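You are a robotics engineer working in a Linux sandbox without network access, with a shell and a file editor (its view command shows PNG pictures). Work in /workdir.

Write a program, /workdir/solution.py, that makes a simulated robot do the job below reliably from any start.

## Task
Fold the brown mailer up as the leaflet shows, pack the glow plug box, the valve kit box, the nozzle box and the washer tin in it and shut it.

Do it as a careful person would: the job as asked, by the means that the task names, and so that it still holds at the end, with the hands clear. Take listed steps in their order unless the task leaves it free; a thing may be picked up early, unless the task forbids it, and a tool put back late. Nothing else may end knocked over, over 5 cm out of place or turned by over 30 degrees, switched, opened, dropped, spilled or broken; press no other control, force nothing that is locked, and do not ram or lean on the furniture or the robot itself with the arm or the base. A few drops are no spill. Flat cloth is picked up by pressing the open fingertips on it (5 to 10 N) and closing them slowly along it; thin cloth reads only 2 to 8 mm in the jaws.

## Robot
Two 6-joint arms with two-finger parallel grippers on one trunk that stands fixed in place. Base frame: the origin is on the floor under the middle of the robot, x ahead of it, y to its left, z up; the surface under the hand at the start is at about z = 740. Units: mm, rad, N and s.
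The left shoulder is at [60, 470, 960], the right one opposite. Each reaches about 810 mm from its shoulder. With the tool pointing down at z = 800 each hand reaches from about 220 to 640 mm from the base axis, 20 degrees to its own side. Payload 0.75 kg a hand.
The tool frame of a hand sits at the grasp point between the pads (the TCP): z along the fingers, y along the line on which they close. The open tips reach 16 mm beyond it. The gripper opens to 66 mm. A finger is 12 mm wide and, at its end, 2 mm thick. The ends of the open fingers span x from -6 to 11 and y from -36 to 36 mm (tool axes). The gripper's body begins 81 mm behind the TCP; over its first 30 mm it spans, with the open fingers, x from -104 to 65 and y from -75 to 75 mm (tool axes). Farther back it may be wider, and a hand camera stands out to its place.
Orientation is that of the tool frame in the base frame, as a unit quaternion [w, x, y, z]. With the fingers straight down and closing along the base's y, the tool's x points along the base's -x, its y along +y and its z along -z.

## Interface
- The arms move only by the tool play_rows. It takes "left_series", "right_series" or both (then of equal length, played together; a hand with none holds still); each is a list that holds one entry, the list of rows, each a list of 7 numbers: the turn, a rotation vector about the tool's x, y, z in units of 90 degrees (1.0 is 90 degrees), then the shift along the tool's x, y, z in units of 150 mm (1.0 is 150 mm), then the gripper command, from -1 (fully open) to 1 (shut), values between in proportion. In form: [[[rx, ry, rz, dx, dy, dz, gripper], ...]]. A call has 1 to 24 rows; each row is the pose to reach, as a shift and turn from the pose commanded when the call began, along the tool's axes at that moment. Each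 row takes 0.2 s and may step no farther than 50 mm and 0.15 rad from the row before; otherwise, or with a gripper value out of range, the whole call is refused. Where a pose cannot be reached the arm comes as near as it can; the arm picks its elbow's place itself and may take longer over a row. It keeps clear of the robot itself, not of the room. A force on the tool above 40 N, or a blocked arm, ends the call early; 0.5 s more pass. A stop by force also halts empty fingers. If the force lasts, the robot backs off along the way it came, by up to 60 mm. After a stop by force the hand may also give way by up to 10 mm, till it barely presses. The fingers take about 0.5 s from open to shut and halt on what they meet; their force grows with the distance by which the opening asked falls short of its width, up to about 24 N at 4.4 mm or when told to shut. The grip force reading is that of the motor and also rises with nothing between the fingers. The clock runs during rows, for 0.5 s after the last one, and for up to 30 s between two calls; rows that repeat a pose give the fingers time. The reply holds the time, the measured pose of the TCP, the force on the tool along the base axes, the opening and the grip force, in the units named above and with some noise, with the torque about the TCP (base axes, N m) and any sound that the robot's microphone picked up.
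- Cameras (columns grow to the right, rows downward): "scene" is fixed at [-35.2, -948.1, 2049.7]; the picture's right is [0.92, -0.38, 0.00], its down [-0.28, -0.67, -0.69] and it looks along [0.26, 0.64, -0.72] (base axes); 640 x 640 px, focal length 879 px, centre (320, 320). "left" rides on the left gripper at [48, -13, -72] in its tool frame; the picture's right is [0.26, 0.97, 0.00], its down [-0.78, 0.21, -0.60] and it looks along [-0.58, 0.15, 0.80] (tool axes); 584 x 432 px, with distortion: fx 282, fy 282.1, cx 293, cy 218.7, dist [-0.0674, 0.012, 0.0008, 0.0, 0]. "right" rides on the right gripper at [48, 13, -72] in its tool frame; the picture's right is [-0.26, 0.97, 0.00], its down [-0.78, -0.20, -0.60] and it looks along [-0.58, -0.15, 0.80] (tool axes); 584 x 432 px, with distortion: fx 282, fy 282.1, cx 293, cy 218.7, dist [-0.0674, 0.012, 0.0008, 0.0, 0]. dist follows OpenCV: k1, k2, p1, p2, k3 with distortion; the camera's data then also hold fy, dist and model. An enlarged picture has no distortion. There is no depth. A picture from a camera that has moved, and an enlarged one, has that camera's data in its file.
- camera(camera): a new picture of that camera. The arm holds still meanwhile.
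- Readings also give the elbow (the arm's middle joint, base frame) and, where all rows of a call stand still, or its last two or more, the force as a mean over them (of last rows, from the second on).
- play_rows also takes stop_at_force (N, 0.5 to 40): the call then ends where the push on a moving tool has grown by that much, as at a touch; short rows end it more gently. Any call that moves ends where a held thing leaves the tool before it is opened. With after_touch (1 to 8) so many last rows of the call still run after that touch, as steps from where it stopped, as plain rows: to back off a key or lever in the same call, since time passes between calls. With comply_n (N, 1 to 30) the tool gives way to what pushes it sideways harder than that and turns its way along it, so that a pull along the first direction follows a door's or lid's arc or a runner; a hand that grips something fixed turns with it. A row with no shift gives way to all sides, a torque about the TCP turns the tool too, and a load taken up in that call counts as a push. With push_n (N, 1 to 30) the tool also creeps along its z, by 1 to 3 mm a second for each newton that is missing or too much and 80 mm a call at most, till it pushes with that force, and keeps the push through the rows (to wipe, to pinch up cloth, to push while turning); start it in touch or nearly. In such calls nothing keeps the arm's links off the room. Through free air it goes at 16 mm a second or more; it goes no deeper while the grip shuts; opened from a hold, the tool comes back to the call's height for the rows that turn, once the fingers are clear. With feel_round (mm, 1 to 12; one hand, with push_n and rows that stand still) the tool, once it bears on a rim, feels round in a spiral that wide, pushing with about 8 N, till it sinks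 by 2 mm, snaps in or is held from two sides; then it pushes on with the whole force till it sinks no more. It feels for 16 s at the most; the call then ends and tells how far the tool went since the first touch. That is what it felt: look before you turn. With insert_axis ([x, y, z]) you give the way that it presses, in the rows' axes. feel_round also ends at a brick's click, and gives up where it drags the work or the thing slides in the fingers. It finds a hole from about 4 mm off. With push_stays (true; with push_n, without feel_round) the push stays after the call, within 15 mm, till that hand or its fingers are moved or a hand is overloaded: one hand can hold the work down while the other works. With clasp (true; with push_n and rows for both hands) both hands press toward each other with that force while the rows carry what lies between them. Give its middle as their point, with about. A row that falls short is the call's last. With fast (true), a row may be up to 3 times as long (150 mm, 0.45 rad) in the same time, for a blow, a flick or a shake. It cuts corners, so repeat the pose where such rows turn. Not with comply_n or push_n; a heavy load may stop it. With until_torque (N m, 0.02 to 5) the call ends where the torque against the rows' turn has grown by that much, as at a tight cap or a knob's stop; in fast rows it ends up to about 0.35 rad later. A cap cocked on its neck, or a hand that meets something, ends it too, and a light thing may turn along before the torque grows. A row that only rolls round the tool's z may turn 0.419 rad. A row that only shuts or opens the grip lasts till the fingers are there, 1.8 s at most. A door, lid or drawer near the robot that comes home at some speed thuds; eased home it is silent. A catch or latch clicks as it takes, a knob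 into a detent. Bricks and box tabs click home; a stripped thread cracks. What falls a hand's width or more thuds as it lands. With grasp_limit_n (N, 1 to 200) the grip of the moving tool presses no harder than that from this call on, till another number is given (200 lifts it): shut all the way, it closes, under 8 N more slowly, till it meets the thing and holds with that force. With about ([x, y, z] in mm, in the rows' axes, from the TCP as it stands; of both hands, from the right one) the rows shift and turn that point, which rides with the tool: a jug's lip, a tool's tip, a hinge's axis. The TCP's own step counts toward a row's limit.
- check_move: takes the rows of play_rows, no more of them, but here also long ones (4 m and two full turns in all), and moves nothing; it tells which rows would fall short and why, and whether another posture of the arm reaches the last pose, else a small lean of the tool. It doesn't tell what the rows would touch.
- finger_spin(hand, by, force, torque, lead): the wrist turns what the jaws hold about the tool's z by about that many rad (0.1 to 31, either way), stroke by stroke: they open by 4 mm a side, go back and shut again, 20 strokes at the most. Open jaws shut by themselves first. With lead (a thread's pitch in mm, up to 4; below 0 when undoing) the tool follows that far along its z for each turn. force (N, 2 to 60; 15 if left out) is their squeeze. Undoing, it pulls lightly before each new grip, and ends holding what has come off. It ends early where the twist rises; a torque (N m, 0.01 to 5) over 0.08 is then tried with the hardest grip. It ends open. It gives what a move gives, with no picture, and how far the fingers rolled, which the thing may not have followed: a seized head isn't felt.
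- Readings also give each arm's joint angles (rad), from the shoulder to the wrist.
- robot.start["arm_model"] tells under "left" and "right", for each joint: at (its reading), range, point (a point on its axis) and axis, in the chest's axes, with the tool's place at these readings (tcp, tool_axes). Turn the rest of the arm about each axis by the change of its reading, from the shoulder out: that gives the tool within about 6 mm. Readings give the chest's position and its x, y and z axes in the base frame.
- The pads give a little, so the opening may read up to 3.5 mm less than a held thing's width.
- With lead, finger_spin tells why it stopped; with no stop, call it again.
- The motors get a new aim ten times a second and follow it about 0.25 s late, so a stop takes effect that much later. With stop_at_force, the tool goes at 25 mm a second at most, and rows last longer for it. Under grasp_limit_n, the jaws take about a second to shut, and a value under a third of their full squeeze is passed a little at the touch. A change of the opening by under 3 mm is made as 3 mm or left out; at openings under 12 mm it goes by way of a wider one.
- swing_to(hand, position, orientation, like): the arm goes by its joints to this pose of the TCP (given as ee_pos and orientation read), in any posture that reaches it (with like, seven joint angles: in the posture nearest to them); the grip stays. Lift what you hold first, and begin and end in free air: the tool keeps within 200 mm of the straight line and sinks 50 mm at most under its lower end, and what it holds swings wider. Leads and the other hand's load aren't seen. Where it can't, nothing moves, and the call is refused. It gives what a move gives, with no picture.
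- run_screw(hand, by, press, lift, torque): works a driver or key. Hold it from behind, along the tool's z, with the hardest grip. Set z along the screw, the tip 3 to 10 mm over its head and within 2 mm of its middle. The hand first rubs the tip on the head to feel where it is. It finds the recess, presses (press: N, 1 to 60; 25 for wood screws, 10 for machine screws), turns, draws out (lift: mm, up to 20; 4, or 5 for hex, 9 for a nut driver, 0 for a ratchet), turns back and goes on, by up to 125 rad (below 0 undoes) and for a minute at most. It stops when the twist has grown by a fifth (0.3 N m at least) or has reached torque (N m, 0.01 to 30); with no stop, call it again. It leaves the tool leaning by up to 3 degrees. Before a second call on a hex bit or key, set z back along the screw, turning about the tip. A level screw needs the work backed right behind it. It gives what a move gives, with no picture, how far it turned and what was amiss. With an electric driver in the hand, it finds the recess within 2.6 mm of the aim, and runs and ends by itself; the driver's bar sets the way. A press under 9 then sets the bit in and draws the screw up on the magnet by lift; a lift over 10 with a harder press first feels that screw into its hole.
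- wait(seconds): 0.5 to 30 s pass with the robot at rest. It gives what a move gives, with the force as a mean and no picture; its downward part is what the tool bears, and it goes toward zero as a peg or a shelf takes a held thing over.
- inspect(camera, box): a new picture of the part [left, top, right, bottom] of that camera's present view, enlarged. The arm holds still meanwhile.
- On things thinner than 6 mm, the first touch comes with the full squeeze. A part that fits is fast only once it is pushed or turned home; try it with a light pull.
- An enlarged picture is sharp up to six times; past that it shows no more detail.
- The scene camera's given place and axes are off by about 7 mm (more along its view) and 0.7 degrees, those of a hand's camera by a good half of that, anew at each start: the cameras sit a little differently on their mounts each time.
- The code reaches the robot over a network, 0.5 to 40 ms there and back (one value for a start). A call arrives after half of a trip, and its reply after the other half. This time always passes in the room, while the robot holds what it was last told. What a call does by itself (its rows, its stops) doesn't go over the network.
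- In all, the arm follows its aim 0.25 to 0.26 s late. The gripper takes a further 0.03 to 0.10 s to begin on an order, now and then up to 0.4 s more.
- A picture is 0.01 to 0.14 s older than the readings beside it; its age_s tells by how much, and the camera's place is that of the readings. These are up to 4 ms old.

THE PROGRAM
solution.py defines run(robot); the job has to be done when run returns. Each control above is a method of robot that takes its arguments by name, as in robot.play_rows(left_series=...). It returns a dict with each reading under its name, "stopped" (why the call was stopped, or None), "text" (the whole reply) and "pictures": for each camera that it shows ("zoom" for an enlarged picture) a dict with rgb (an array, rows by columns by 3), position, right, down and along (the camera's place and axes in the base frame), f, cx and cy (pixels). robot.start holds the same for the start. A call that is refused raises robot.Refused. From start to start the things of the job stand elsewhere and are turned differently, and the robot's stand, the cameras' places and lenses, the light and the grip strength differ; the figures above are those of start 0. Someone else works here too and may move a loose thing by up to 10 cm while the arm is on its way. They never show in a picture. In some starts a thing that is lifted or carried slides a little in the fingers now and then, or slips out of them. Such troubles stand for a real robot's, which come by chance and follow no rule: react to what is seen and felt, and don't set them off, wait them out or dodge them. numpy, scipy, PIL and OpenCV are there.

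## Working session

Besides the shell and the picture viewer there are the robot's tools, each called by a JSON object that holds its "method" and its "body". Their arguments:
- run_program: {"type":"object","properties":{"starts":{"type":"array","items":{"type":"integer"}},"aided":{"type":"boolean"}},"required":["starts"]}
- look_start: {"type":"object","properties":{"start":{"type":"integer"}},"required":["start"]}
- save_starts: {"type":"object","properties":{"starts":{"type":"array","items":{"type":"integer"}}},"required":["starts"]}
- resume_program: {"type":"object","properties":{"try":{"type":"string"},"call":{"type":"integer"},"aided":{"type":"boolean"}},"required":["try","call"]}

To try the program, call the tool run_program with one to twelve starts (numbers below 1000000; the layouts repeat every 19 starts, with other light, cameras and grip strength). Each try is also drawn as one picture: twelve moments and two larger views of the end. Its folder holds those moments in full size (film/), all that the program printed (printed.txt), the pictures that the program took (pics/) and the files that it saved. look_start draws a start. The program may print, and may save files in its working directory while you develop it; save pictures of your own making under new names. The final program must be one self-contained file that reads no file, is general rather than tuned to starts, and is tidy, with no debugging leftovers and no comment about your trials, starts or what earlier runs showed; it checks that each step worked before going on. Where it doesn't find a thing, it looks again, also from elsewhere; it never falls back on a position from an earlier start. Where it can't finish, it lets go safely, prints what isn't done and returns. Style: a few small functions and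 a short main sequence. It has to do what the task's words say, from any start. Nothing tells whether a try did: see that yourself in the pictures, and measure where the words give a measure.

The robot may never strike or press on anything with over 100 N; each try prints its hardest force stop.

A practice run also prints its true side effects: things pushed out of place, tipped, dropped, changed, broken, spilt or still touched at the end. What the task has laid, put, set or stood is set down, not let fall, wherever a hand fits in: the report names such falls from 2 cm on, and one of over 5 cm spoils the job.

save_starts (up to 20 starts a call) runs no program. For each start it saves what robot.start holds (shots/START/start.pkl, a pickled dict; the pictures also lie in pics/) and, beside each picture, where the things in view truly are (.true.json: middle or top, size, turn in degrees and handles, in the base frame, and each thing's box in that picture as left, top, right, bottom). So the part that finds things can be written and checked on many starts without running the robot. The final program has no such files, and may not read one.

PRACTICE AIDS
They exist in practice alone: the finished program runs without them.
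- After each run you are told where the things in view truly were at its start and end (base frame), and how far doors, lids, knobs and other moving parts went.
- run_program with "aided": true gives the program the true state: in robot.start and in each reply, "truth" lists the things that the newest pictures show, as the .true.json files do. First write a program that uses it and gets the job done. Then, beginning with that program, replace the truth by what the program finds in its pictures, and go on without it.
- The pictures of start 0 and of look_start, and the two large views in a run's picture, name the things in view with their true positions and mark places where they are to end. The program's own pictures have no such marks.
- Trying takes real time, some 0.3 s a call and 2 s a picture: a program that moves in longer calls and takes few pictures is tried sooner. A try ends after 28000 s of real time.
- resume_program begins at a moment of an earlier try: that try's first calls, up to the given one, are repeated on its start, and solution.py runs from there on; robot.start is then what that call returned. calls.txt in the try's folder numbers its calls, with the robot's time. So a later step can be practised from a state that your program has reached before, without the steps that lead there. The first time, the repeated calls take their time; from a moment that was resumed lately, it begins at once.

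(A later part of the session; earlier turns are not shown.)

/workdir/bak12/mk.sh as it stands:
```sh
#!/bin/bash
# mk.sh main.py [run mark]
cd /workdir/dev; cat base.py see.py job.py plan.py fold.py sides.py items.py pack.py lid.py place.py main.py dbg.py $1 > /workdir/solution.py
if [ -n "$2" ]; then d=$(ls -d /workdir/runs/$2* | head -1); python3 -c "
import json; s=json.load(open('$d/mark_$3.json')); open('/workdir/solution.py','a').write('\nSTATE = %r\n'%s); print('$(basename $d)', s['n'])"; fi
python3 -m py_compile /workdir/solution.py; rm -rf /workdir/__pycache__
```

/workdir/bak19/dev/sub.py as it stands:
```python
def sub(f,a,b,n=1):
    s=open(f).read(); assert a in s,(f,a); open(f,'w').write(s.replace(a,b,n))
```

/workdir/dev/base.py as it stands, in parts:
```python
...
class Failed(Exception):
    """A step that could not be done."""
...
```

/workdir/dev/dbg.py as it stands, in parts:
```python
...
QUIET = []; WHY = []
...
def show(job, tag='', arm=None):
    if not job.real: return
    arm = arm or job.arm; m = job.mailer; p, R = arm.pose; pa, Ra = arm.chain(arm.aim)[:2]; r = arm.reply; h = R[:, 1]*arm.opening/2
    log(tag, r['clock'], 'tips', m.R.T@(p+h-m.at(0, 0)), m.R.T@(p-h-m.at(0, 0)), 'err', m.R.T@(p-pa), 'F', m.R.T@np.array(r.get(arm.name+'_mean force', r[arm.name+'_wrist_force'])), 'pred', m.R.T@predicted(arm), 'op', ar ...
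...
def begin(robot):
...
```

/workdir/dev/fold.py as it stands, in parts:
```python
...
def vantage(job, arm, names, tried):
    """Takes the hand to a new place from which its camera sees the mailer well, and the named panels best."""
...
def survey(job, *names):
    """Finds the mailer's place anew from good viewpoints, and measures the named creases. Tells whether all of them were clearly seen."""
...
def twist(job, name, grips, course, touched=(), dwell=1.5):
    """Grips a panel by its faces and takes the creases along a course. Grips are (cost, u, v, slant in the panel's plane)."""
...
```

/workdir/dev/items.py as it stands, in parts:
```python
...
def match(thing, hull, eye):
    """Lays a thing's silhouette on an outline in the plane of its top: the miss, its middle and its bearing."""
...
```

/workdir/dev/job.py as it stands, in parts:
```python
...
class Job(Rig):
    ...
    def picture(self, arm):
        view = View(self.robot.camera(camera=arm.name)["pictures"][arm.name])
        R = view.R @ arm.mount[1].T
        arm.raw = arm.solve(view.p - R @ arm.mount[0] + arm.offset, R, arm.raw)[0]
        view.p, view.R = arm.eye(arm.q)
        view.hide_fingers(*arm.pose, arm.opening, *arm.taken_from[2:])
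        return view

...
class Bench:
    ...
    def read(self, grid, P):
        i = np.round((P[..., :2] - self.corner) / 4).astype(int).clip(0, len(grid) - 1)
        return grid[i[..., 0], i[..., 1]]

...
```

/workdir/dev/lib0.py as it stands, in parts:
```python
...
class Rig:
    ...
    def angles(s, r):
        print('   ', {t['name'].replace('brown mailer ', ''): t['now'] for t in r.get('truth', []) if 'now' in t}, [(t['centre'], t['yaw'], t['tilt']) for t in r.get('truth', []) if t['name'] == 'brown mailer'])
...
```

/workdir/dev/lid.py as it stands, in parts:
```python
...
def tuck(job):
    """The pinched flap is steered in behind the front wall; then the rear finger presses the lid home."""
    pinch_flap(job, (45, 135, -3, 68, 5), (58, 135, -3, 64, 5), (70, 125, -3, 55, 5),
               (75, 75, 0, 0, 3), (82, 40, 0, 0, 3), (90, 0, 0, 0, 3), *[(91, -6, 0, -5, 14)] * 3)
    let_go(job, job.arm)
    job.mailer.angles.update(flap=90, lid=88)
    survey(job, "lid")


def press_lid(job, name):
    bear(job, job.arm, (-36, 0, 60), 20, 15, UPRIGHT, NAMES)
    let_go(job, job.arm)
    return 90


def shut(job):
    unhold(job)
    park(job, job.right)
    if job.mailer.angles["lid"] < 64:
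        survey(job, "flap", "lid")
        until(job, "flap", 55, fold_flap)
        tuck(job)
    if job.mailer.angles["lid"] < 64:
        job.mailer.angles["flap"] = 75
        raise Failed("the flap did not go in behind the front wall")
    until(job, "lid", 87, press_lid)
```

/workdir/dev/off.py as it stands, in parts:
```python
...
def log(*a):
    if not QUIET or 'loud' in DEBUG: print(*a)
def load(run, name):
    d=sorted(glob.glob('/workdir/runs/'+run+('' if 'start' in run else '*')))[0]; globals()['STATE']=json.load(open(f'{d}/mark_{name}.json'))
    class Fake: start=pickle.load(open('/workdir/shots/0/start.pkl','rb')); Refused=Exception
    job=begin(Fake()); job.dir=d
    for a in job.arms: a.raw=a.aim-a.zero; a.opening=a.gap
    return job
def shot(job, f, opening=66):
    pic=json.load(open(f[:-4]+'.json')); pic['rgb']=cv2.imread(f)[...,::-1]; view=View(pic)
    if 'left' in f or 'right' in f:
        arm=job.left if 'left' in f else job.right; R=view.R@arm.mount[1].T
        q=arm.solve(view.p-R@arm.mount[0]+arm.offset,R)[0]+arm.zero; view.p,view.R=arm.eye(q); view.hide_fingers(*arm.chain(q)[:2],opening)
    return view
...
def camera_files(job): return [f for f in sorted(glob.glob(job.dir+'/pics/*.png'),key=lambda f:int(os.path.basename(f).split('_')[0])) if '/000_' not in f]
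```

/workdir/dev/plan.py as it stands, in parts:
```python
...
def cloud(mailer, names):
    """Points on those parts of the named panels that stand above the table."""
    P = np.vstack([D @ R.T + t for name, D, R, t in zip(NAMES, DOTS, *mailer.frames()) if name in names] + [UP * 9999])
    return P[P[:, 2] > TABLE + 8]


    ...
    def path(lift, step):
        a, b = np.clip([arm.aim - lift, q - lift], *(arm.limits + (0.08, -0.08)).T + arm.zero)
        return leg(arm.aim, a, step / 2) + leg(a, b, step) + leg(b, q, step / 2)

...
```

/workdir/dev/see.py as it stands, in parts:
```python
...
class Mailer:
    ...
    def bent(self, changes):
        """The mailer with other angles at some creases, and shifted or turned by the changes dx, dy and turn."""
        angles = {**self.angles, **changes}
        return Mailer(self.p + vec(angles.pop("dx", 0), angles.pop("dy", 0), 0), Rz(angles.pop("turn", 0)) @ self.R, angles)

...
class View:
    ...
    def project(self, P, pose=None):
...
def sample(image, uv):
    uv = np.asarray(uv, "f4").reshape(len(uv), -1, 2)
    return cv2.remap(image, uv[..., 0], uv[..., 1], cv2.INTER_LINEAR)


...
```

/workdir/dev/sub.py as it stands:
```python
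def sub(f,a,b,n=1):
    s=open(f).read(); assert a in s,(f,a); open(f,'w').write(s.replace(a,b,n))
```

```bash
cd /workdir/runs; ls 111_start156 | grep -v "^ov_" | tr '\n' ' ' | cut -c1-1500; echo; awk '/FORCED tuck/{f=1} f' 111_start156/log.txt | cut -c1-150 | head -50; ls 111_start156/pics | tail -12 | tr '\n' ' '
```

```text
calls.txt film film.png log.txt mark_101.json mark_103.json mark_105.json mark_115.json mark_117.json mark_119.json mark_125.json mark_133.json mark_135.json mark_147.json mark_149.json mark_151.json mark_154.json mark_168.json mark_170.json mark_178.json mark_181.json mark_184.json mark_187.json mark_191.json mark_194.json mark_204.json mark_206.json mark_208.json mark_214.json mark_223.json mark_225.json mark_233.json mark_235.json mark_246.json mark_258.json mark_266.json mark_274.json mark_284.json mark_288.json mark_291.json mark_300.json mark_302.json mark_304.json mark_310.json mark_322.json mark_329.json mark_33.json mark_332.json mark_336.json mark_339.json mark_352.json mark_354.json mark_356.json mark_362.json mark_375.json mark_378.json mark_392.json mark_394.json mark_403.json mark_405.json mark_413.json mark_416.json mark_418.json mark_420.json mark_431.json mark_443.json mark_459.json mark_470.json mark_477.json mark_479.json mark_48.json mark_483.json mark_486.json mark_488.json mark_490.json mark_493.json mark_496.json mark_50.json mark_507.json mark_509.json mark_514.json mark_519.json mark_525.json mark_531.json mark_537.json mark_543.json mark_548.json mark_554.json mark_560.json mark_566.json mark_569.json mark_571.json mark_573.json mark_575.json mark_586.json mark_589.json mark_591.json mark_600.json mark_602.json mark_604.json mark_614.json mark_616.json mark_619.json mark_621.json mark_627.json mark_629.json mark_63.json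 mark_631.json mark_639.json ma

FORCED tuck
choose 0.0 [0, 0, -1]
@631
go [0. 0.] 0.0 18
look 0.57 87 [ 3.6 -0.4 -1.5] -0.0
   #635 L=12 TF=134
   #636 L=42
   #637 L=46 x=420 y=173 yaw=212 nox=400 noy=219 vax=457 glx=392 gly=157 wax=422 way=179
   #638 L=31 TF=78
   #639 L=23
@639
go [0. 0.] 0.0 19
look 0.03 7 [-1.1  0.3 -0.1] -0.1
look 0.53 187 [-30.9  15.1   1. ] 13.9
look 0.29 143 [-32.3  18.6  -0. ] 14.0
gauge lid 25 0.8 22.9
@641
go [0. 0.] 0.0 13
look 0.01 3 [-0.   0.7 -0.4] -0.0
look 0.55 154 [-31.   16.5  -0.1] 14.0
gauge lid 24 4 22.9
@643
go [0. 0.] 0.0 32
look 0.05 23 [-1.3 -3.8 -0.7] -0.1
look 0.48 167 [-37.1  16.   -1.5] 14.3
look 0.75 152 [-35.6  15.   -1.9] 14.5
gauge lid 89 0.8 22.9
== mark s15 646 1488.1
@646
go [0. 0.] 0.0 13
692_left.json 692_left.png 701_left.json 701_left.png 703_left.json 703_left.png 706_left.json 706_left.png 709_scene.json 709_scene.png 710_zoom.json 710_zoom.png 
```

```bash
cd /workdir/dev; cat > tlid.py <<'E'
exec(open('off.py').read())
import re
QUIET.append(1)
for s in (129,140,141,142,143,144,146,148,150,156):
    run='111_start%d'%s; L=open(f'/workdir/runs/{run}/log.txt').read().split('\n'); i0=[i for i,l in enumerate(L) if 'FORCED tuck' in l][0]
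    calls=open(f'/workdir/runs/{run}/calls.txt').read().split('\n')
    cams=[int(re.match(r'\s*(\d+)',c).group(1)) for c in calls if re.match(r'\s*\d+.*(camera|inspect)',c)]
    marks=[(i,l[1:]) for i,l in enumerate(L) if l.startswith('@')]
    print('==',s)
    for i,l in enumerate(L):
        if i>i0 and l.startswith('gauge lid') and (float(l.split()[2])>64 or float(l.split()[4])>60):
            before=[m for j,m in marks if j<i][-1]; after=[m for j,m in marks if j>i][0]
            job=load(run,after); n=[c for c in cams if c>int(before)][0]
            pics=[f for f in camera_files(job)]
            if s==129 and 0: print(len(pics),len(cams))
            f=pics[len(pics)-len(cams)+cams.index(n)]
            v=shot(job,f)
            bare=cv2.erode(((v.red<0.03)*v.free).astype('f4'),np.ones((9,9)))
            out=[int(sample(bare,v.project(cloud(job.mailer.bent({'lid':a}),['lid']))).sum()) for a in (0,12,24,36,48,60,70,80,90)]
            print(l[10:],os.path.basename(f),out)
E
timeout 300 python3 -u tlid.py; head -5 ../runs/111_start156/calls.txt | cut -c1-200
```

```text
== 129
87 0.3 91.2 791_left.png [19, 17, 13, 15, 15, 9, 7, 0, 0]
== 140
88 4 51.9 1070_left.png [13, 3, 0, 0, 0, 4, 8, 13, 12]
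93 4 51.9 1072_left.png [79, 57, 45, 2, 4, 0, 0, 0, 0]
== 141
91 0.3 91.2 777_left.png [33, 34, 36, 40, 43, 46, 52, 22, 0]
== 142
89 0.4 91.2 786_left.png [0, 0, 27, 42, 51, 53, 40, 14, 0]
== 143
85 4 2.0 793_left.png [41, 39, 37, 36, 35, 32, 25, 11, 0]
87 4 2.0 795_left.png [30, 33, 2, 0, 19, 25, 39, 46, 43]
89 5.2 2.0 797_left.png [74, 102, 113, 115, 121, 134, 141, 142, 135]
88 5.9 2.0 801_left.png [66, 73, 67, 78, 76, 63, 79, 83, 83]
89 5.3 2.0 805_left.png [110, 127, 133, 134, 134, 140, 136, 128, 110]
90 1.6 4.5 809_left.png [65, 93, 102, 106, 113, 116, 123, 125, 117]
89 4 4.5 811_left.png [9, 9, 10, 12, 14, 24, 39, 52, 65]
88 6.0 1.5 814_left.png [23, 17, 10, 0, 13, 20, 28, 35, 25]
90 5.2 1.5 819_left.png [109, 126, 130, 136, 138, 139, 134, 127, 109]
89 1.6 4.5 823_left.png [64, 93, 102, 106, 112, 116, 123, 125, 118]
88 4 4.5 825_left.png [8, 8, 10, 12, 12, 23, 38, 52, 65]
88 6.0 4.5 828_left.png [22, 20, 7, 0, 11, 17, 28, 33, 23]
88 5.7 4.5 832_left.png [102, 118, 123, 126, 127, 129, 125, 118, 103]
92 2.3 4.5 836_left.png [65, 94, 104, 108, 112, 116, 126, 126, 119]
87 0.7 4.5 838_left.png [5, 6, 6, 3, 4, 9, 34, 47, 57]
88 4 4.5 841_left.png [13, 33, 34, 2, 34, 46, 45, 37, 35]
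== 144
86 4 43.5 744_left.png [179, 219, 251, 245, 144, 101, 86, 75, 68]
90 4 91.3 784_left.png [17, 28, 51, 60, 66, 69, 58, 41, 13]
92 0.3 91.3 786_left.png [47, 62, 68, 69, 79, 74, 67, 23, 0]
== 146
90 4 91.5 878_left.png [0, 7, 28, 32, 35, 44, 44, 46, 31]
91 0.4 91.5 880_left.png [14, 44, 71, 77, 73, 54, 36, 18, 0]
== 148
87 4 7.2 755_left.png [305, 240, 179, 124, 97, 83, 79, 76, 77]
89 4 7.2 758_left.png [274, 217, 111, 84, 73, 64, 62, 61, 60]
== 150
87 4 32.1 770_left.png [53, 54, 33, 0, 3, 8, 7, 1, 0]
88 4 50.5 811_left.png [51, 40, 46, 23, 1, 1, 2, 4, 2]
35 4 66.6 860_left.png [78, 52, 14, 3, 0, 0, 0, 6, 16]
59 4 66.6 862_left.png [116, 112, 98, 73, 31, 0, 0, 0, 0]
43 4 66.6 864_left.png [121, 114, 0, 15, 8, 0, 0, 0, 0]
90 0.3 91.3 887_left.png [39, 58, 65, 68, 64, 49, 32, 5, 0]
== 156
89 0.8 22.9 706_left.png [43, 6, 0, 2, 0, 1, 2, 2, 2]
1 1.2 s swing_to
2 2.5 s swing_to
3 2.5 s camera
4 4.6 s swing_to
5 4.6 s camera
```

```bash
cd /workdir/runs; for s in 139 141 142; do echo == $s; awk '/choose.*\[-11/{c=16} c>0{print; c--}' 111_start$s/log.txt | cut -c1-130 | grep -v "^go\|^@\|thread" | head -28; done; cat ../dev/tb.py
```

```text
== 139
choose 1.61 [-11, 20, 8, 1]
look 0.69 152 [-0.8  2.7  1.3] 0.2
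   #290 LOW=54
   #291 LIW=9 LOW=61
gripped 2.5
   #292 LWT=33 LOW=54
   #293 LWT=82 LOW=34
   #294 LWT=64 LOW=54
   #295 LWT=60 LOW=58
   #297 LIW=18 LWT=44 LOW=47
choose 1.04 [-11, -20, 0, 1]
look 0.67 103 [-5.3  3.7 -0.7] -0.3
   #505 tilt=1
   #506 ROW=56
   #507 RIW=14 RWT=-6 ROW=63
gripped 2.1
   #508 RIW=21 RWT=10 ROW=67 y=161 z=741
   #509 RWT=38 ROW=70
   #510 RIW=18 ROW=80
   #511 RIW=16 RWT=36
   #513 RIW=22 RWT=18 ROW=49
   #514 RIW=25
choose 0.38 [0, 12, -1]
== 141
choose 2.18 [-11, 8, 16, 1]
look 0.7 128 [0.2 2.2 1.9] 0.3
   #263 LOW=55
   #264 LIW=8 LOW=62
gripped 2.4
   #265 LIW=10 LWT=32 LOW=54
   #266 LWT=81 LOW=32
   #267 LWT=63 LOW=53
   #268 LWT=59 LOW=57
   #270 LIW=17 LWT=43 LOW=45
choose 1.29 [-11, -20, 0, 1]
look 0.67 106 [-3.3 -2.5 -0.2] -0.5
   #436 ROW=55
   #437 RIW=10 ROW=63 RWT=-1 tilt=0
gripped 2.4
   #438 RIW=13 ROW=56 RWT=29 z=741
   #439 RIW=10 ROW=34 RWT=80
   #440 RIW=12 ROW=54 RWT=63
   #441 RIW=10 ROW=59 RWT=59
   #443 RIW=19 ROW=48 RWT=42
choose 0.29 [-15, 0, -1]
look 0.55 61 [-0.3  0.2 -0.2] -0.0
== 142
choose 2.15 [-11, 8, 16, 1]
look 0.67 120 [-0.5  2.1  1.3] 0.3
   #263 LOW=55
   #264 LIW=8 LOW=62
gripped 2.3
   #265 LWT=36 LOW=53
   #266 LWT=82 LOW=33
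   #267 LWT=66 LOW=53
   #268 LWT=61 LOW=57
   #270 LIW=15 LWT=43 LOW=46
choose 1.23 [-11, -20, 0, 1]
look 0.62 94 [-2.2 -1.1 -0.4] -0.2
   #463 ROW=56
   #464 RIW=9 RWT=-1 ROW=63
gripped 2.3
   #465 RWT=29 ROW=58
   #466 RWT=81 ROW=34
   #467 RWT=64 ROW=54
   #468 RWT=59 ROW=59
   #470 RIW=18 RWT=43 ROW=48
choose 0.3 [0, 12, -1]
look 0.63 86 [0.8 0.4 0.6] -0.1
import glob,re
for f in sorted(glob.glob('/workdir/runs/1[01][17]_*/log.txt')):
    if '/101_' in f: continue
    L=open(f).read().split('\n'); S={}; H=[]
    for l in L:
        if re.match(r' +#\d+',l): S={**S,**{k:int(v) for k,v in re.findall(r'(\w+)=(-?\d+)',l)}}
        H.append(S)
    out=[]
    for i,l in enumerate(L):
        m=re.match(r'choose (\S+) \[-11, (-?\d+), (-?\d+), (-?\d)',l)
        if not m: continue
        s='L' if int(m[2])>0 else 'R'; j=next((k for k in range(i+1,len(L)) if L[k].startswith(('choose','thread','FAILED'))),len(L)-1)
        look=next((x for x in L[i:j] if x.startswith('look')),''); st=next((x for x in L[j:] if x.startswith(('stroke','== mark','FAILED'))),'')
        e=next((k for k in range(j,len(L)) if L[k].startswith(('free','== mark','FAILED'))),j); n=sum(x.startswith('stroke') for x in L[j:e])
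        out.append('%s v%s s%-3s f%-2s %s pk%d o%d end %d/%d/%d -> %s n%d'%(s,abs(int(m[2])),m[3],m[4],re.sub(r' +',' ',' '.join(re.findall(r'look (\S+) \d+ (\[.*\])',look)[0])) if look else '',max(h.get(s+'WT',0) for h in H[i:j]),min(h.get(s+'OW',0) for h in H[i+4:j] or [{}]),*[H[j].get(s+k,0) for k in ('OW','WT','IW')],'/'.join(x[:-2] for x in st.split()[2:4]),n))
    print(f.split('/')[3][9:].ljust(3),' | '.join(o.ljust(72) for o in out))
```

```bash
cd /workdir/dev; cat base.py
```

```text
import re
from contextlib import suppress
from copy import copy
from itertools import count, product

import cv2
import numpy as np
from scipy import ndimage
from scipy.optimize import least_squares
from scipy.spatial.distance import cdist
from scipy.spatial.transform import Rotation, Slerp

TABLE, BOARD = 740.0, 752.0  # heights of the table and of the board that the things lie on
TIP = np.array([3.0, 0.0, 15.5])  # from the TCP to the point between the fingertips
UP = np.array([0.0, 0.0, 1.0])
REST = np.array([300.0, 440.0, 1020.0])
FINGER = np.array([[x, y, z] for z, xs, ys in ((0, (-6, 6), (0, 2.5)), (-70, (-28, 28), (0, 26))) for x in xs for y in ys], float)
DOWN = np.diag([-1.0, 1.0, -1.0])
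GIVE = np.array([10.0, 3.35, 3.0, 15.0, 12.0, 70.0]) * 1e-3  # how far each joint yields, rad per N m


class Failed(Exception):
    """A step that could not be done."""


def vec(*a):
    return np.array(a, float)


def turn(v):
    return Rotation.from_rotvec(v).as_matrix()


def rotvec(R):
    return Rotation.from_matrix(R).as_rotvec()


def Rz(deg):
    c, s = np.cos(np.radians(deg)), np.sin(np.radians(deg))
    return np.array([[c, -s, 0], [s, c, 0], [0, 0, 1]])


def Rx(deg):
    return Rz(deg)[[2, 0, 1]][:, [2, 0, 1]]


def Ry(deg):
    return Rz(deg)[[1, 2, 0]][:, [1, 2, 0]]


def cross(a, b):
    return a[..., [1, 2, 0]] * b[..., [2, 0, 1]] - a[..., [2, 0, 1]] * b[..., [1, 2, 0]]


class Arm:
    """One arm. Poses are those of the point between the fingertips, corrected by the joints' zero errors."""

    def __init__(self, name, start):
        model, six = start["arm_model"][name], [0, 1, 3, 4, 5, 6]
        chest = vec(*start["chest position"])
        self.name, self.side = name, 1 if name == "left" else -1
        self.q0, self.limits = np.array(model["at"])[six], np.array(model["range"])[six]
        self.points, axes = np.array(model["point"])[six] + chest, np.array(model["axis"], float)[six]
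        self.axes = axes / np.linalg.norm(axes, axis=1)[:, None]
        self.R0 = Rotation.from_matrix(np.array(model["tool_axes"]).T).as_matrix()
        self.p0 = np.array(model["tcp"]) + chest + self.R0 @ TIP
        self.zero, self.offset, self.taken_from = np.zeros(6), np.zeros(3), ()
        tip, _, _, (_, shoulder, elbow, _, wrist, _) = self.chain(np.zeros(6))
        upper = elbow - shoulder
        self.wrist, self.links = tip - wrist, (np.linalg.norm(upper), np.linalg.norm(wrist - elbow), np.arctan2(upper[0], upper[2]))
        self.read(start)
        self.resync()
        view = View(start["pictures"][name])
        self.mount = self.lens = (self.R0.T @ (view.p - self.p0), self.R0.T @ view.R)

    def read(self, reply):
        R = Rotation.from_quat(np.roll(reply[self.name + "_orientation"], -1)).as_matrix()
        self.reply, self.tcp, self.opening = reply, (vec(*reply[self.name + "_ee_pos"]), R), reply[self.name + "_opening"]
        self.force = vec(*reply.get(self.name + "_mean force", reply[self.name + "_wrist_force"]))
        self.raw = self.solve(self.tcp[0] + R @ TIP + self.offset, R, np.delete(reply[self.name + "_joint angles"], 2))[0]

    def resync(self):
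        self.aim, self.load, self.gap, self.lean = self.q, np.zeros(3), self.opening, np.zeros(6)
        self.cmd = self.order(self.aim, self.load)

    @property
    def q(self):
        return self.raw + self.zero

    @property
    def pose(self):
        return self.chain(self.q)[:2]

    def chain(self, q):
        """Tip position, tool axes, joint axes and joint points."""
        R, t, axes, points = np.eye(3), np.zeros(3), [], []
        for E, axis, point in zip(turn(self.axes * (q - self.q0)[:, None]), self.axes, self.points):
            axes.append(R @ axis)
            points.append(R @ point + t)
            t, R = t + R @ (point - E @ point), R @ E
        return R @ self.p0 + t + self.offset, R @ self.R0, np.array(axes), np.array(points) + self.offset

    def eye(self, q):
        """Place and axes of the hand's camera."""
        p, R = self.chain(q)[:2]
        return p + R @ self.lens[0], R @ self.lens[1]

    def solve(self, p, R, q=None):
        """Joint angles for a pose or for many, with the wrist bent as in q, and the least room (rad) that they leave."""
        (x, y, z), (upper, fore, crook) = (p - R @ self.wrist - self.points[1] - self.offset).T, self.links
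        bend, s = (x * x + y * y + z * z - upper ** 2 - fore ** 2) / (2 * upper * fore), 1 if q is None or q[4] >= 0 else -1
        bearing, elbow = np.arctan2(y, x), np.arccos(np.clip(bend, -1, 1))
        rise = np.arctan2(np.hypot(x, y), z) - np.arctan2(fore * np.sin(elbow), upper + fore * np.cos(elbow))
        M = (turn(np.multiply.outer(-rise - elbow, (0, 1, 0))) @ turn(np.multiply.outer(-bearing, UP)) @ R).T
        q = vec(-self.side * bearing, rise - crook, elbow + crook, -self.side * np.arctan2(s * M[2, 1], s * M[2, 0]),
                s * np.arccos(np.clip(M[2, 2], -1, 1)), -self.side * np.arctan2(s * M[1, 2], -s * M[0, 2])).T
        low, high = self.limits.T + self.zero
        return q, np.minimum(np.minimum(q - low, high - q).min(-1), elbow - 0.2 + np.minimum(0, 1 - bend))

    def order(self, q, load):
        """The TCP pose to command so that the sagging, sticking joints end at q and press with load."""
        p, R, axes, points = self.chain(q)
        weight = lambda at, kg: -9.81e-3 * kg * cross(axes, at - points)[:, 2]
        torque = (weight((points[1] + points[2]) / 2, 0.8) * vec(0, 1, 0, 0, 0, 0)
                  + weight((points[2] + points[4]) / 2, 0.75) * vec(0, 1, 1, 0, 0, 0)
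                  + weight(p - R @ vec(13, 0, 130), 0.9) - cross(axes, p - points) @ load / 1000)
        sag = GIVE * torque + vec(0, -0.0037, 0, 0, -0.001, 0)
        friction = vec(4.6, 3 + 1.25 * abs(torque[1]), 7.6, 2, 2, 5) * 1e-3
        p, R = self.chain(q - self.zero - sag + friction * self.lean)[:2]
        return p - R @ TIP - self.offset, R


class Rig:
    """Both arms and the calls that move them."""

    def __init__(self, robot):
        self.robot, self.heard = robot, ""
        self.left, self.right = self.arms = [Arm(name, robot.start) for name in ("left", "right")]

    def other(self, arm):
        return self.right if arm is self.left else self.left

    def take(self, reply):
        for arm in self.arms:
            arm.read(reply)
        self.heard += reply["text"]
        return reply

    def trace(self, arm, ways, step, q=None):
        """Joint angles, opening and load for each row along waypoints (position, axes, opening, load)."""
        q = arm.aim if q is None else q
        (p, R), gap, load, rows = arm.chain(q)[:2], arm.gap, arm.load, []
        for way in ways:
            p1, R1, gap1, load1 = [b if a is None else a for a, b in zip((*way, *[None] * 4), (p, R, gap, load))]
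            d = rotvec(R.T @ R1)
            n = int(max(1, np.ceil(np.linalg.norm(p1 - p) / step), np.ceil(np.linalg.norm(d) / min(0.11, step / 90)),
                        np.ceil(np.linalg.norm(load1 - load) / 8)))
            for f in np.arange(1, n + 1) / n:
                before, (q, room) = q, arm.solve(p + (p1 - p) * f, R @ turn(d * f), q)
                if room < 0.03 or np.abs(q - before).max() > 0.8:
                    raise Failed(f"the {arm.name} hand cannot reach {np.round(p1)}")
                rows.append((q, gap + (gap1 - gap) * f, load + (load1 - load) * f))
            p, R, gap, load = p1, R1, gap1, load1
        return rows

    def play(self, arm, rows, **options):
        """Runs rows of joint angles, opening and load. A stop resets the commanded pose of both hands, which is then set anew."""
        other = self.other(arm)
        while rows:
            (p0, R0), out, orders = arm.cmd, [], []
            for q, arm.gap, arm.load in rows[:24]:
                arm.lean, arm.aim = np.clip(arm.lean + (q - arm.aim) / 0.002, -1, 1), q
                p, R = arm.cmd = arm.order(q, arm.load)
                orders.append((q, arm.gap, arm.load, arm.cmd))
                out.append(np.r_[rotvec(R0.T @ R) / (np.pi / 2), R0.T @ (p - p0) / 150, np.clip(1 - arm.gap / 33, -1, 1)].tolist())
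            reply = self.take(self.robot.play_rows(**{arm.name + "_series": [out]}, **options))
            let_slip = re.search(r"row (\d+).*left the tool", reply["stopped"] or "")
            if let_slip:
                press = [(other.aim, other.gap, other.load * share) for share in (0.3, 0.6, 0.8, 0.8, 0.8) if other.load.any()]
                self.swing(other, other.aim)
                self.play(other, press)
                self.swing(arm, rows[int(let_slip[1]) - 1][0])
            elif reply["stopped"]:
                self.swing(other, other.aim)
                arm.resync()
                raise Failed(f"the {arm.name} hand was {reply['stopped']}")
            elif short := re.search(r"out of reach.*?row (\d+)", reply["text"]):
                arm.aim, arm.gap, arm.load, arm.cmd = orders[int(short[1]) - 1]
                raise Failed(f"the {arm.name} hand fell short")
            rows = rows[int(let_slip[1]) - 1 if let_slip else 24:]

    def move(self, arm, *ways, step=30, rest=0, **options):
        rows = self.trace(arm, ways, step)
        self.play(arm, rows + rows[-1:] * rest, **options)

    def wait(self, seconds):
        self.take(self.robot.wait(seconds=seconds))

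    def swing(self, arm, q):
        """Goes straight to joint angles. Unlike rows, this sets the commanded pose outright."""
        arm.lean, arm.aim, arm.load = np.sign(q - arm.q), q, np.zeros(3)
        p, R = arm.cmd = arm.order(q, arm.load)
        self.take(self.robot.swing_to(hand=arm.name, position=p.tolist(), like=np.insert(q, 2, 0).tolist(),
                                      orientation=np.roll(Rotation.from_matrix(R).as_quat(), 1).tolist()))
```

```bash
cd /workdir/dev; cat mk.sh m20.py; cat m25.py | head -20; grep -n -B6 -A3 "choose 1.04 \[-11" ../runs/111_start139/log.txt; python3 tb.py | cut -c1-170
```

```text
#!/bin/bash
# mk.sh main.py [run mark]...
cd /workdir/dev; cat base.py see.py job.py plan.py fold.py sides.py items.py pack.py lid.py place.py main.py dbg.py $1 > /workdir/solution.py; shift
[ -n "$1" ] && echo "STATES = []" >> /workdir/solution.py
while [ -n "$1" ]; do d=$(ls -d /workdir/runs/$1* | head -1); python3 -c "
import json; s=json.load(open('$d/mark_$2.json')); s['id']='$1 $2'; open('/workdir/solution.py','a').write('\nSTATES.append(%r)\n'%s); print('$(basename $d)', s['n'])"; shift 2; done
python3 -m py_compile /workdir/solution.py; rm -rf /workdir/__pycache__
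def run(robot):
    job = begin(robot)
    try: finish(job, globals().get('FIRST', 0))
    except RuntimeError as e:
        if 'overtime' not in str(e): raise
    cam(job, 'scene'); zoom(job, job.mailer.p, 500)
def run(robot):
    job = begin(robot); DEBUG.extend(['pinch']); PARTS[1] = 12
    tuck(job); mark(job, 't')
    zoom(job, job.mailer.at(0, 0, 40), 300)
693-   #496 RIW=51 RWT=9 ROW=9
694-gripped 2.1
695-   #497 RIW=48 ROW=36 z=746 tilt=3
696-   #498 RIW=29 RWT=3 ROW=87
697-   #499 ROW=90
698-   #501 RWT=1 ROW=48
699:choose 1.04 [-11, -20, 0, 1]
700-@502
701-go [0. 0.] 0.0 7
702-look 0.67 103 [-5.3  3.7 -0.7] -0.3
110 L v8 s16  f1  0.79 [0. 2.2 2.1] pk84 o33 end 45/45/18 -> 70/109 n3       | R v20 s0   f1  0.53 [-0.5 -1.8 -0. ] pk82 o31 end 46/43/19 -> 85/77 n3  
111 
112 L v20 s8   f1  0.8 [0.9 1.3 1.3] pk82 o33 end 48/43/20 -> 75/104 n3      | R v20 s0   f1  0.61 [-2.4 -0.7 0. ] pk82 o34 end 46/43/20 -> 86/76 n3   
113 L v8 s16  f1  0.65 [-0.2 2.1 0.5] pk83 o30 end 43/44/17 -> 80/100 n2     | R v20 s0   f1  0.52 [-3. -0.8 0.1] pk81 o34 end 47/43/17 -> 80/100 n2   
114 L v20 s8   f1  0.84 [-0.3 1.8 0.9] pk82 o32 end 46/43/19 -> 79/100 n2    | R v20 s0   f1  0.67 [-1.3 -3.2 -0.3] pk81 o33 end 45/42/18 -> 86/75 n3  
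115 L v20 s8   f1  0.81 [1.1 1.1 1.2] pk85 o36 end 47/45/15 -> 79/101 n3     | R v20 s0   f1  0.68 [-0. -2.3 0.9] pk84 o36 end 47/44/17 -> 87/74 n3    
117 L v8 s16  f1  0.67 [ 3.3 1.7 -1.1] pk80 o33 end 46/42/15 -> 80/99 n2     | R v20 s0   f1  0.62 [-5. -0.3 -0.8] pk64 o48 end 48/42/19 -> 71/108 n3  
118 L v20 s8   f1  0.72 [1.1 1.6 1.1] pk82 o32 end 46/44/17 -> 80/100 n2     | R v20 s0   f1  0.55 [-0.8 -1.5 0.1] pk80 o35 end 48/43/17 -> 85/77 n3   
119 L v20 s8   f1  0.76 [1.2 1.2 1. ] pk81 o35 end 47/42/15 -> 77/103 n3     | R v20 s0   f1  0.76 [ 1.1 -1.2 1. ] pk80 o35 end 48/42/19 -> 79/100 n2  
120 L v20 s8   f1  0.77 [0.9 1.5 0.8] pk80 o33 end 47/42/19 -> 77/102 n3     | R v20 s0   f1  0.64 [-2.9 -2.3 0.3] pk80 o34 end 46/42/21 -> 84/78 n3   
123 L v8 s16  f1  0.71 [-0.4 1.3 1.2] pk84 o29 end 44/45/18 -> 81/99 n2      | R v20 s0   f1  0.67 [-1.8 -0.6 0.8] pk81 o34 end 47/43/19 -> 88/73 n3   
125 L v20 s8   f1  0.74 [0.3 1.5 0.4] pk87 o34 end 46/46/15 -> 72/107 n3     | R v20 s0   f1  0.69 [-2.5 -0.5 -0.3] pk82 o34 end 47/43/16 -> 88/73 n3  
129 L v32 s40  f1  0.68 [-1.8 6.7 -1.1] pk86 o26 end 39/46/19 -> 70/110 n3   | R v20 s0   f1  0.53 [-1.1 -1.9 1.3] pk84 o34 end 46/45/17 -> 89/72 n3   
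138 L v20 s16  f1  0.42 [0.2 0.7 0.8] pk80 o35 end 46/42/19 -> le/ha n0      | R v8 s0   f1  0.68 [-1.6 -0.8 1.1] pk80 o36 end 48/42/16 -> 37/112 n4   
139 L v20 s8   f1  0.69 [-0.8 2.7 1.3] pk82 o34 end 47/44/18 -> 79/100 n2    | R v20 s0   f1  0.67 [-5.3 3.7 -0.7] pk38 o48 end 49/18/25 -> 59/119 n5  
140 L v20 s8   f1  0.86 [0.9 1.6 1.9] pk81 o34 end 47/43/14 -> 76/104 n3     | R v20 s0   f1  0.66 [-1.4 -0.6 0.7] pk81 o34 end 48/43/15 -> 87/75 n3   
141 L v8 s16  f1  0.7 [0.2 2.2 1.9] pk81 o32 end 45/43/17 -> 73/96 n3        | R v20 s0   f1  0.67 [-3.3 -2.5 -0.2] pk80 o34 end 48/42/19 -> 90/70 n3  
142 L v8 s16  f1  0.67 [-0.5 2.1 1.3] pk82 o33 end 46/43/15 -> 80/100 n2     | R v20 s0   f1  0.62 [-2.2 -1.1 -0.4] pk81 o34 end 48/43/18 -> 89/72 n3  
143 L v8 s16  f1  0.61 [-0.7 2.1 2.1] pk82 o32 end 44/44/15 -> 72/107 n3     | R v20 s0   f1  0.7 [-3.2 -0.4 0.9] pk81 o36 end 47/43/17 -> 87/74 n3    
144 L v8 s16  f1  0.74 [-0.6 0.9 1.2] pk82 o33 end 46/44/14 -> 86/76 n3      | R v20 s0   f1  0.58 [-1.8 0.5 0.3] pk82 o35 end 48/43/17 -> 87/74 n3    
146 L v8 s16  f1  0.73 [0.8 2. 1.3] pk82 o32 end 46/44/18 -> 77/102 n3       | R v20 s0   f1  0.67 [-2.9 -1.4 -0.7] pk81 o34 end 46/42/18 -> 91/69 n3  
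148 L v32 s8   f1  0.79 [-0. 2.1 0.9] pk82 o31 end 45/44/19 -> 79/100 n2     | R v32 s-40 f1  0.58 [-2.7 -3. 0.6] pk81 o31 end 43/43/18 -> 84/78 n3    
150 L v20 s8   f1  0.81 [0.7 1.7 1.6] pk78 o34 end 46/42/20 -> 79/100 n2     | R v8 s-8  f1  0.55 [-1.9 -2.5 0.3] pk80 o34 end 46/43/18 -> 90/71 n3    
156 L v20 s8   f1  0.66 [-0.1 0.9 1.3] pk82 o32 end 46/44/15 -> 79/101 n3    | R v20 s0   f1  0.54 [-1.6 -3.4 -1. ] pk82 o33 end 45/44/16 -> 84/78 n3  
```

```bash
cd /workdir/dev; python3 - <<'E'
from sub import sub
sub('lid.py','''    job.mailer.angles.update(flap=90, lid=88)
    survey(job, "lid")
''','''    job.mailer.angles.update(flap=90, lid=88)


def check_lid(job):
    """An open box has much the outline of a shut one, so the table must also show wherever a lid that is ajar would stand."""
    ajar, eyes = list(range(0, 61, 6)) * job.real, []
    with suppress(Failed):
        survey(job, "lid")
        while ajar and job.mailer.angles["lid"] >= 64 and len(eyes) < 4:
            if eyes:
                vantage(job, job.arm, ["lid"], eyes)
            view = job.picture(job.arm)
            bare = cv2.erode((view.red < 0.03) * view.free, np.ones((9, 9)))
            ajar = [lid for lid in ajar if sample(bare, view.project(cloud(job.mailer.bent({"lid": lid}), ["lid"]))).sum() < 8]
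            eyes.append(view.p); log('ajar', ajar)
    if ajar:
        job.mailer.angles.update(flap=75, lid=np.median(ajar) if job.mailer.angles["lid"] >= 64 else job.mailer.angles["lid"])
        raise Failed("the flap did not go in behind the front wall")
''')
sub('lid.py','''    if job.mailer.angles["lid"] < 64:
        job.mailer.angles["flap"] = 75
        raise Failed("the flap did not go in behind the front wall")
    until''','''    check_lid(job)
    until''')
E
cat > m26.py <<'E'
def run(robot):
    job = begin(robot); side = 'R' if job.locked else 'L'; s = 1 if side == 'L' else -1
    names, ears = [part + side for part in ("outer", "top", "inner")], ["back ear" + side, "front ear" + side]
    grips = [(abs(slant - 32) / 50 + abs(v - 32) / 100, U, s * v, s * slant) for slant in range(-16, 41, 8) for v in (8, 20, 32)]
    bending = dict(zip(names, zip((62, 0, 3), (42, 60, 0), (34, 94, 0), (64, 58, 0), (48, 48, 10))))
    play = job.play
    def spy(arm, rows, **o): play(arm, rows, **o); show(job, 'x', arm)
    job.play = spy
    twist(job, names[2], grips, bending, names + ears + ["front", "back"])
    print(''.join(l[:150] + '\n' * (len(l) > 150) for l in open('log.txt') if '#' in l or 'look' in l or 'choose' in l))
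U = -7.5
E
./mk.sh m26.py 111_start139 502
```

```text
111_start139 502
```

{"method": "resume_program", "body": {"try": "111_start139", "call": 502, "aided": true}}

```text
start 139: the program crashed; ended at 1211 s after 0 calls; force stops 0; side effects: mailer left roll is still touched; picture: runs/112_start139/film.png
truly, at the start (base frame, mm): brown mailer middle [377.0, 210.0, 741.0], turned -71.0 degrees; glow plug box middle [332.0, -144.0, 762.0], turned 107.0 degrees; brown mailer inside top [381.0, 211.0, 743.0], turned -71.0 degrees; valve kit box middle [402.0, -158.0, 761.0], turned 107.0 degrees; nozzle box middle [516.0, -138.0, 762.0], turned 101.0 degrees; washer tin middle [449.0, -72.0, 761.0], turned 104.0 degrees; brown mailer front wall middle [299.0, 182.0, 741.0], turned to 0.0 degrees (shut 90.0, open 0.0); brown mailer right front ear middle [337.0, 75.0, 741.0], turned to -0.0 degrees (shut 90.0, open 0.0); brown mailer right outer wall middle [417.0, 94.0, 741.0], turned to -0.0 degrees (shut 90.0, open 0.0); brown mailer right wall top middle [428.0, 63.0, 741.0], turned to 0.0 degrees (shut 90.0, open 0.0); brown mailer left front ear middle [263.0, 290.0, 741.0], turned to -0.0 degrees (shut 90.0, open 0.0); spares board middle [422.0, -122.0, 746.0], turned 104.0 degrees; brown mailer back wall middle [456.0, 237.0, 741.0], turned to -0.0 degrees (shut 90.0, open 0.0); brown mailer right inner wall middle [438.0, 33.0, 741.0], turned to 0.0 degrees (shut 90.0, open 0.0); brown mailer left outer wall middle [337.0, 325.0, 741.0], turned to -0.0 degrees (shut 90.0, open 0.0); brown mailer right back ear middle [491.0, 129.0, 741.0], turned to 0.0 degrees (shut 90.0, open 0.0)
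truly, at the end (base frame, mm): brown mailer middle [379.0, 162.0, 744.0], turned 79.0 degrees; glow plug box middle [332.0, -144.0, 762.0], turned 107.0 degrees; brown mailer inside top [375.0, 163.0, 746.0], turned 79.0 degrees; valve kit box middle [402.0, -158.0, 761.0], turned 107.0 degrees; nozzle box middle [516.0, -138.0, 762.0], turned 101.0 degrees; washer tin middle [449.0, -72.0, 761.0], turned 104.0 degrees; brown mailer left wall top middle [362.0, 72.0, 799.0], turned to 95.1 degrees (shut 90.0, open 0.0); brown mailer left outer wall middle [361.0, 70.0, 771.0], turned to 89.5 degrees (shut 90.0, open 0.0); brown mailer left inner wall middle [362.0, 77.0, 771.0], turned to 84.2 degrees (shut 90.0, open 0.0); brown mailer left front ear middle [392.0, 67.0, 770.0], turned to 89.5 degrees (shut 90.0, open 0.0); brown mailer left back ear middle [331.0, 79.0, 770.0], turned to 89.5 degrees (shut 90.0, open 0.0); brown mailer left lid wing middle [327.0, 87.0, 854.0], turned to 93.5 degrees (shut 90.0, open 0.0); brown mailer right inner wall middle [407.0, 301.0, 825.0], turned to 27.7 degrees (shut 90.0, open 0.0); brown mailer right lid wing middle [343.0, 271.0, 859.0], turned to 1.1 degrees (shut 90.0, open 0.0); brown mailer front wall middle [433.0, 151.0, 773.0], turned to 88.5 degrees (shut 90.0, open 0.0); brown mailer right wall top middle [405.0, 293.0, 794.0], turned to 1.3 degrees (shut 90.0, open 0.0)
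truly, parts that move: brown mailer front wall turns from 90 (shut) to 0 (open) degrees: 0 at the start, 0 to 140.8 on the way, 88.5 at the end; brown mailer right front ear turns from 90 (shut) to 0 (open) degrees: -0 at the start, -9.1 to 165.6 on the way, 98.2 at the end; brown mailer right outer wall turns from 90 (shut) to 0 (open) degrees: -0 at the start, -3.4 to 90.4 on the way, 47.5 at the end; brown mailer right wall top turns from 90 (shut) to 0 (open) degrees: 0 at the start, -0.3 to 9.9 on the way, 1.3 at the end; brown mailer left front ear turns from 90 (shut) to 0 (open) degrees: -0 at the start, -9.1 to 156.4 on the way, 89.5 at the end; brown mailer back wall turns from 90 (shut) to 0 (open) degrees: -0 at the start, -0.1 to 142.5 on the way, 88.5 at the end; brown mailer right inner wall turns from 90 (shut) to 0 (open) degrees: 0 at the start, 0 to 54.1 on the way, 27.7 at the end; brown mailer left outer wall turns from 90 (shut) to 0 (open) degrees: -0 at the start, -10.3 to 90.6 on the way, 89.5 at the end
                                                                                                                                                                                                                                                                                                                                                                                                                                                                                                                                                                                                                                                                                                                                                                                                                                                                                                                                                                                                                                                                                                                                                                                                                                                                                                                                                                                                          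                                                                                                                                                                                                                                                                                                                                                                                                                                                                                                                                                                                                                                                                                                                                                                                                                                                                                                                                                                                                                                                                                                                           ^^^
NameError: name 'inf' is not defined. Did you mean: 'int'?
```

```bash
cd /workdir/dev; sed -i 's/echo "STATES = \[\]"/echo "STATES = []; inf = np.inf"/' mk.sh; ./mk.sh m26.py 111_start139 502; grep -c "inf = np.inf" ../solution.py
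```

```text
111_start139 502
1
```

{"method": "resume_program", "body": {"try": "111_start139", "call": 502, "aided": true}}

```text
start 139: the program crashed; ended at 1211 s after 2 calls; force stops 0; side effects: mailer left roll is still touched; picture: runs/113_start139/film.png
truly, at the start (base frame, mm): brown mailer middle [377.0, 210.0, 741.0], turned -71.0 degrees; glow plug box middle [332.0, -144.0, 762.0], turned 107.0 degrees; brown mailer inside top [381.0, 211.0, 743.0], turned -71.0 degrees; valve kit box middle [402.0, -158.0, 761.0], turned 107.0 degrees; nozzle box middle [516.0, -138.0, 762.0], turned 101.0 degrees; washer tin middle [449.0, -72.0, 761.0], turned 104.0 degrees; brown mailer front wall middle [299.0, 182.0, 741.0], turned to 0.0 degrees (shut 90.0, open 0.0); brown mailer right front ear middle [337.0, 75.0, 741.0], turned to -0.0 degrees (shut 90.0, open 0.0); brown mailer right outer wall middle [417.0, 94.0, 741.0], turned to -0.0 degrees (shut 90.0, open 0.0); brown mailer right wall top middle [428.0, 63.0, 741.0], turned to 0.0 degrees (shut 90.0, open 0.0); brown mailer left front ear middle [263.0, 290.0, 741.0], turned to -0.0 degrees (shut 90.0, open 0.0); spares board middle [422.0, -122.0, 746.0], turned 104.0 degrees; brown mailer back wall middle [456.0, 237.0, 741.0], turned to -0.0 degrees (shut 90.0, open 0.0); brown mailer right inner wall middle [438.0, 33.0, 741.0], turned to 0.0 degrees (shut 90.0, open 0.0); brown mailer left outer wall middle [337.0, 325.0, 741.0], turned to -0.0 degrees (shut 90.0, open 0.0); brown mailer right back ear middle [491.0, 129.0, 741.0], turned to 0.0 degrees (shut 90.0, open 0.0)
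truly, at the end (base frame, mm): brown mailer middle [379.0, 162.0, 744.0], turned 79.0 degrees; glow plug box middle [332.0, -144.0, 762.0], turned 107.0 degrees; brown mailer inside top [375.0, 163.0, 746.0], turned 79.0 degrees; valve kit box middle [402.0, -158.0, 761.0], turned 107.0 degrees; nozzle box middle [516.0, -138.0, 762.0], turned 101.0 degrees; washer tin middle [449.0, -72.0, 761.0], turned 104.0 degrees; brown mailer left wall top middle [362.0, 72.0, 799.0], turned to 95.1 degrees (shut 90.0, open 0.0); brown mailer left outer wall middle [361.0, 70.0, 771.0], turned to 89.5 degrees (shut 90.0, open 0.0); brown mailer left inner wall middle [362.0, 77.0, 771.0], turned to 84.2 degrees (shut 90.0, open 0.0); brown mailer left front ear middle [392.0, 67.0, 770.0], turned to 89.5 degrees (shut 90.0, open 0.0); brown mailer left lid wing middle [327.0, 87.0, 854.0], turned to 93.5 degrees (shut 90.0, open 0.0); brown mailer right inner wall middle [407.0, 301.0, 825.0], turned to 27.7 degrees (shut 90.0, open 0.0); brown mailer right lid wing middle [343.0, 271.0, 859.0], turned to 1.1 degrees (shut 90.0, open 0.0); brown mailer front wall middle [433.0, 151.0, 773.0], turned to 88.5 degrees (shut 90.0, open 0.0); brown mailer right wall top middle [405.0, 293.0, 794.0], turned to 1.3 degrees (shut 90.0, open 0.0); brown mailer lid middle [322.0, 170.0, 855.0], turned to -0.6 degrees (shut 90.0, open 0.0)
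truly, parts that move: brown mailer front wall turns from 90 (shut) to 0 (open) degrees: 0 at the start, 0 to 88.5 on the way, 88.5 at the end; brown mailer right front ear turns from 90 (shut) to 0 (open) degrees: -0 at the start, -0 to -0 on the way, -0 at the end; brown mailer right outer wall turns from 90 (shut) to 0 (open) degrees: -0 at the start, -0 to 47.5 on the way, 47.5 at the end; brown mailer right wall top turns from 90 (shut) to 0 (open) degrees: 0 at the start, 0 to 1.3 on the way, 1.3 at the end; brown mailer left front ear turns from 90 (shut) to 0 (open) degrees: -0 at the start, -0 to 89.5 on the way, 89.5 at the end; brown mailer back wall turns from 90 (shut) to 0 (open) degrees: -0 at the start, -0 to 88.5 on the way, 88.5 at the end; brown mailer right inner wall turns from 90 (shut) to 0 (open) degrees: 0 at the start, 0 to 27.7 on the way, 27.7 at the end; brown mailer left outer wall turns from 90 (shut) to 0 (open) degrees: -0 at the start, -0 to 89.5 on the way, 89.5 at the end
Traceback (most recent call last):
  File "solution.py", line 1914, in run
    twist(job, names[2], grips, bending, names + ears + ["front", "back"])
    ~~~~~^^^^^^^^^^^^^^^^^^^^^^^^^^^^^^^^^^^^^^^^^^^^^^^^^^^^^^^^^^^^^^^^^
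  File "solution.py", line 1028, in twist
    arrive(job, arm, like)
    ~~~~~~^^^^^^^^^^^^^^^^
  File "solution.py", line 861, in arrive
    go(job, arm, q, laden)
    ~~^^^^^^^^^^^^^^^^^^^^
  File "solution.py", line 823, in go
    mark(job, str(job.robot.n), True)
    ~~~~^^^^^^^^^^^^^^^^^^^^^^^^^^^^^
  File "solution.py", line 1843, in mark
    json.dump(plain(st), open('mark_%s.json' % name, 'w')); log('@%s' % name) if quiet else log('== mark', name, job.robot.n, job.robot.clock)
    ~~~~~~~~~^^^^^^^^^^^^^^^^^^^^^^^^^^^^^^^^^^^^^^^^^^^^^
TypeError: Object of type function is not JSON serializable
```

```bash
cd /workdir/dev; sed -i 's/^    job.play = spy/    Job.play = lambda self, arm, rows, **o: (Rig.play(self, arm, rows, **o), show(job, "x#", arm))/' m26.py; sed -i 's/l\[:150\] + .*(len(l) > 150)/re.sub(r"tips.*?err|pred.*?op", "", l)/' m26.py; cat m26.py; ./mk.sh m26.py 111_start139 502
```

```text
def run(robot):
    job = begin(robot); side = 'R' if job.locked else 'L'; s = 1 if side == 'L' else -1
    names, ears = [part + side for part in ("outer", "top", "inner")], ["back ear" + side, "front ear" + side]
    grips = [(abs(slant - 32) / 50 + abs(v - 32) / 100, U, s * v, s * slant) for slant in range(-16, 41, 8) for v in (8, 20, 32)]
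    bending = dict(zip(names, zip((62, 0, 3), (42, 60, 0), (34, 94, 0), (64, 58, 0), (48, 48, 10))))
    play = job.play
    def spy(arm, rows, **o): play(arm, rows, **o); show(job, 'x', arm)
    Job.play = lambda self, arm, rows, **o: (Rig.play(self, arm, rows, **o), show(job, "x#", arm))
    twist(job, names[2], grips, bending, names + ears + ["front", "back"])
    print(''.join(re.sub(r"tips.*?err|pred.*?op", "", l) for l in open('log.txt') if '#' in l or 'look' in l or 'choose' in l))
U = -7.5
111_start139 502
```

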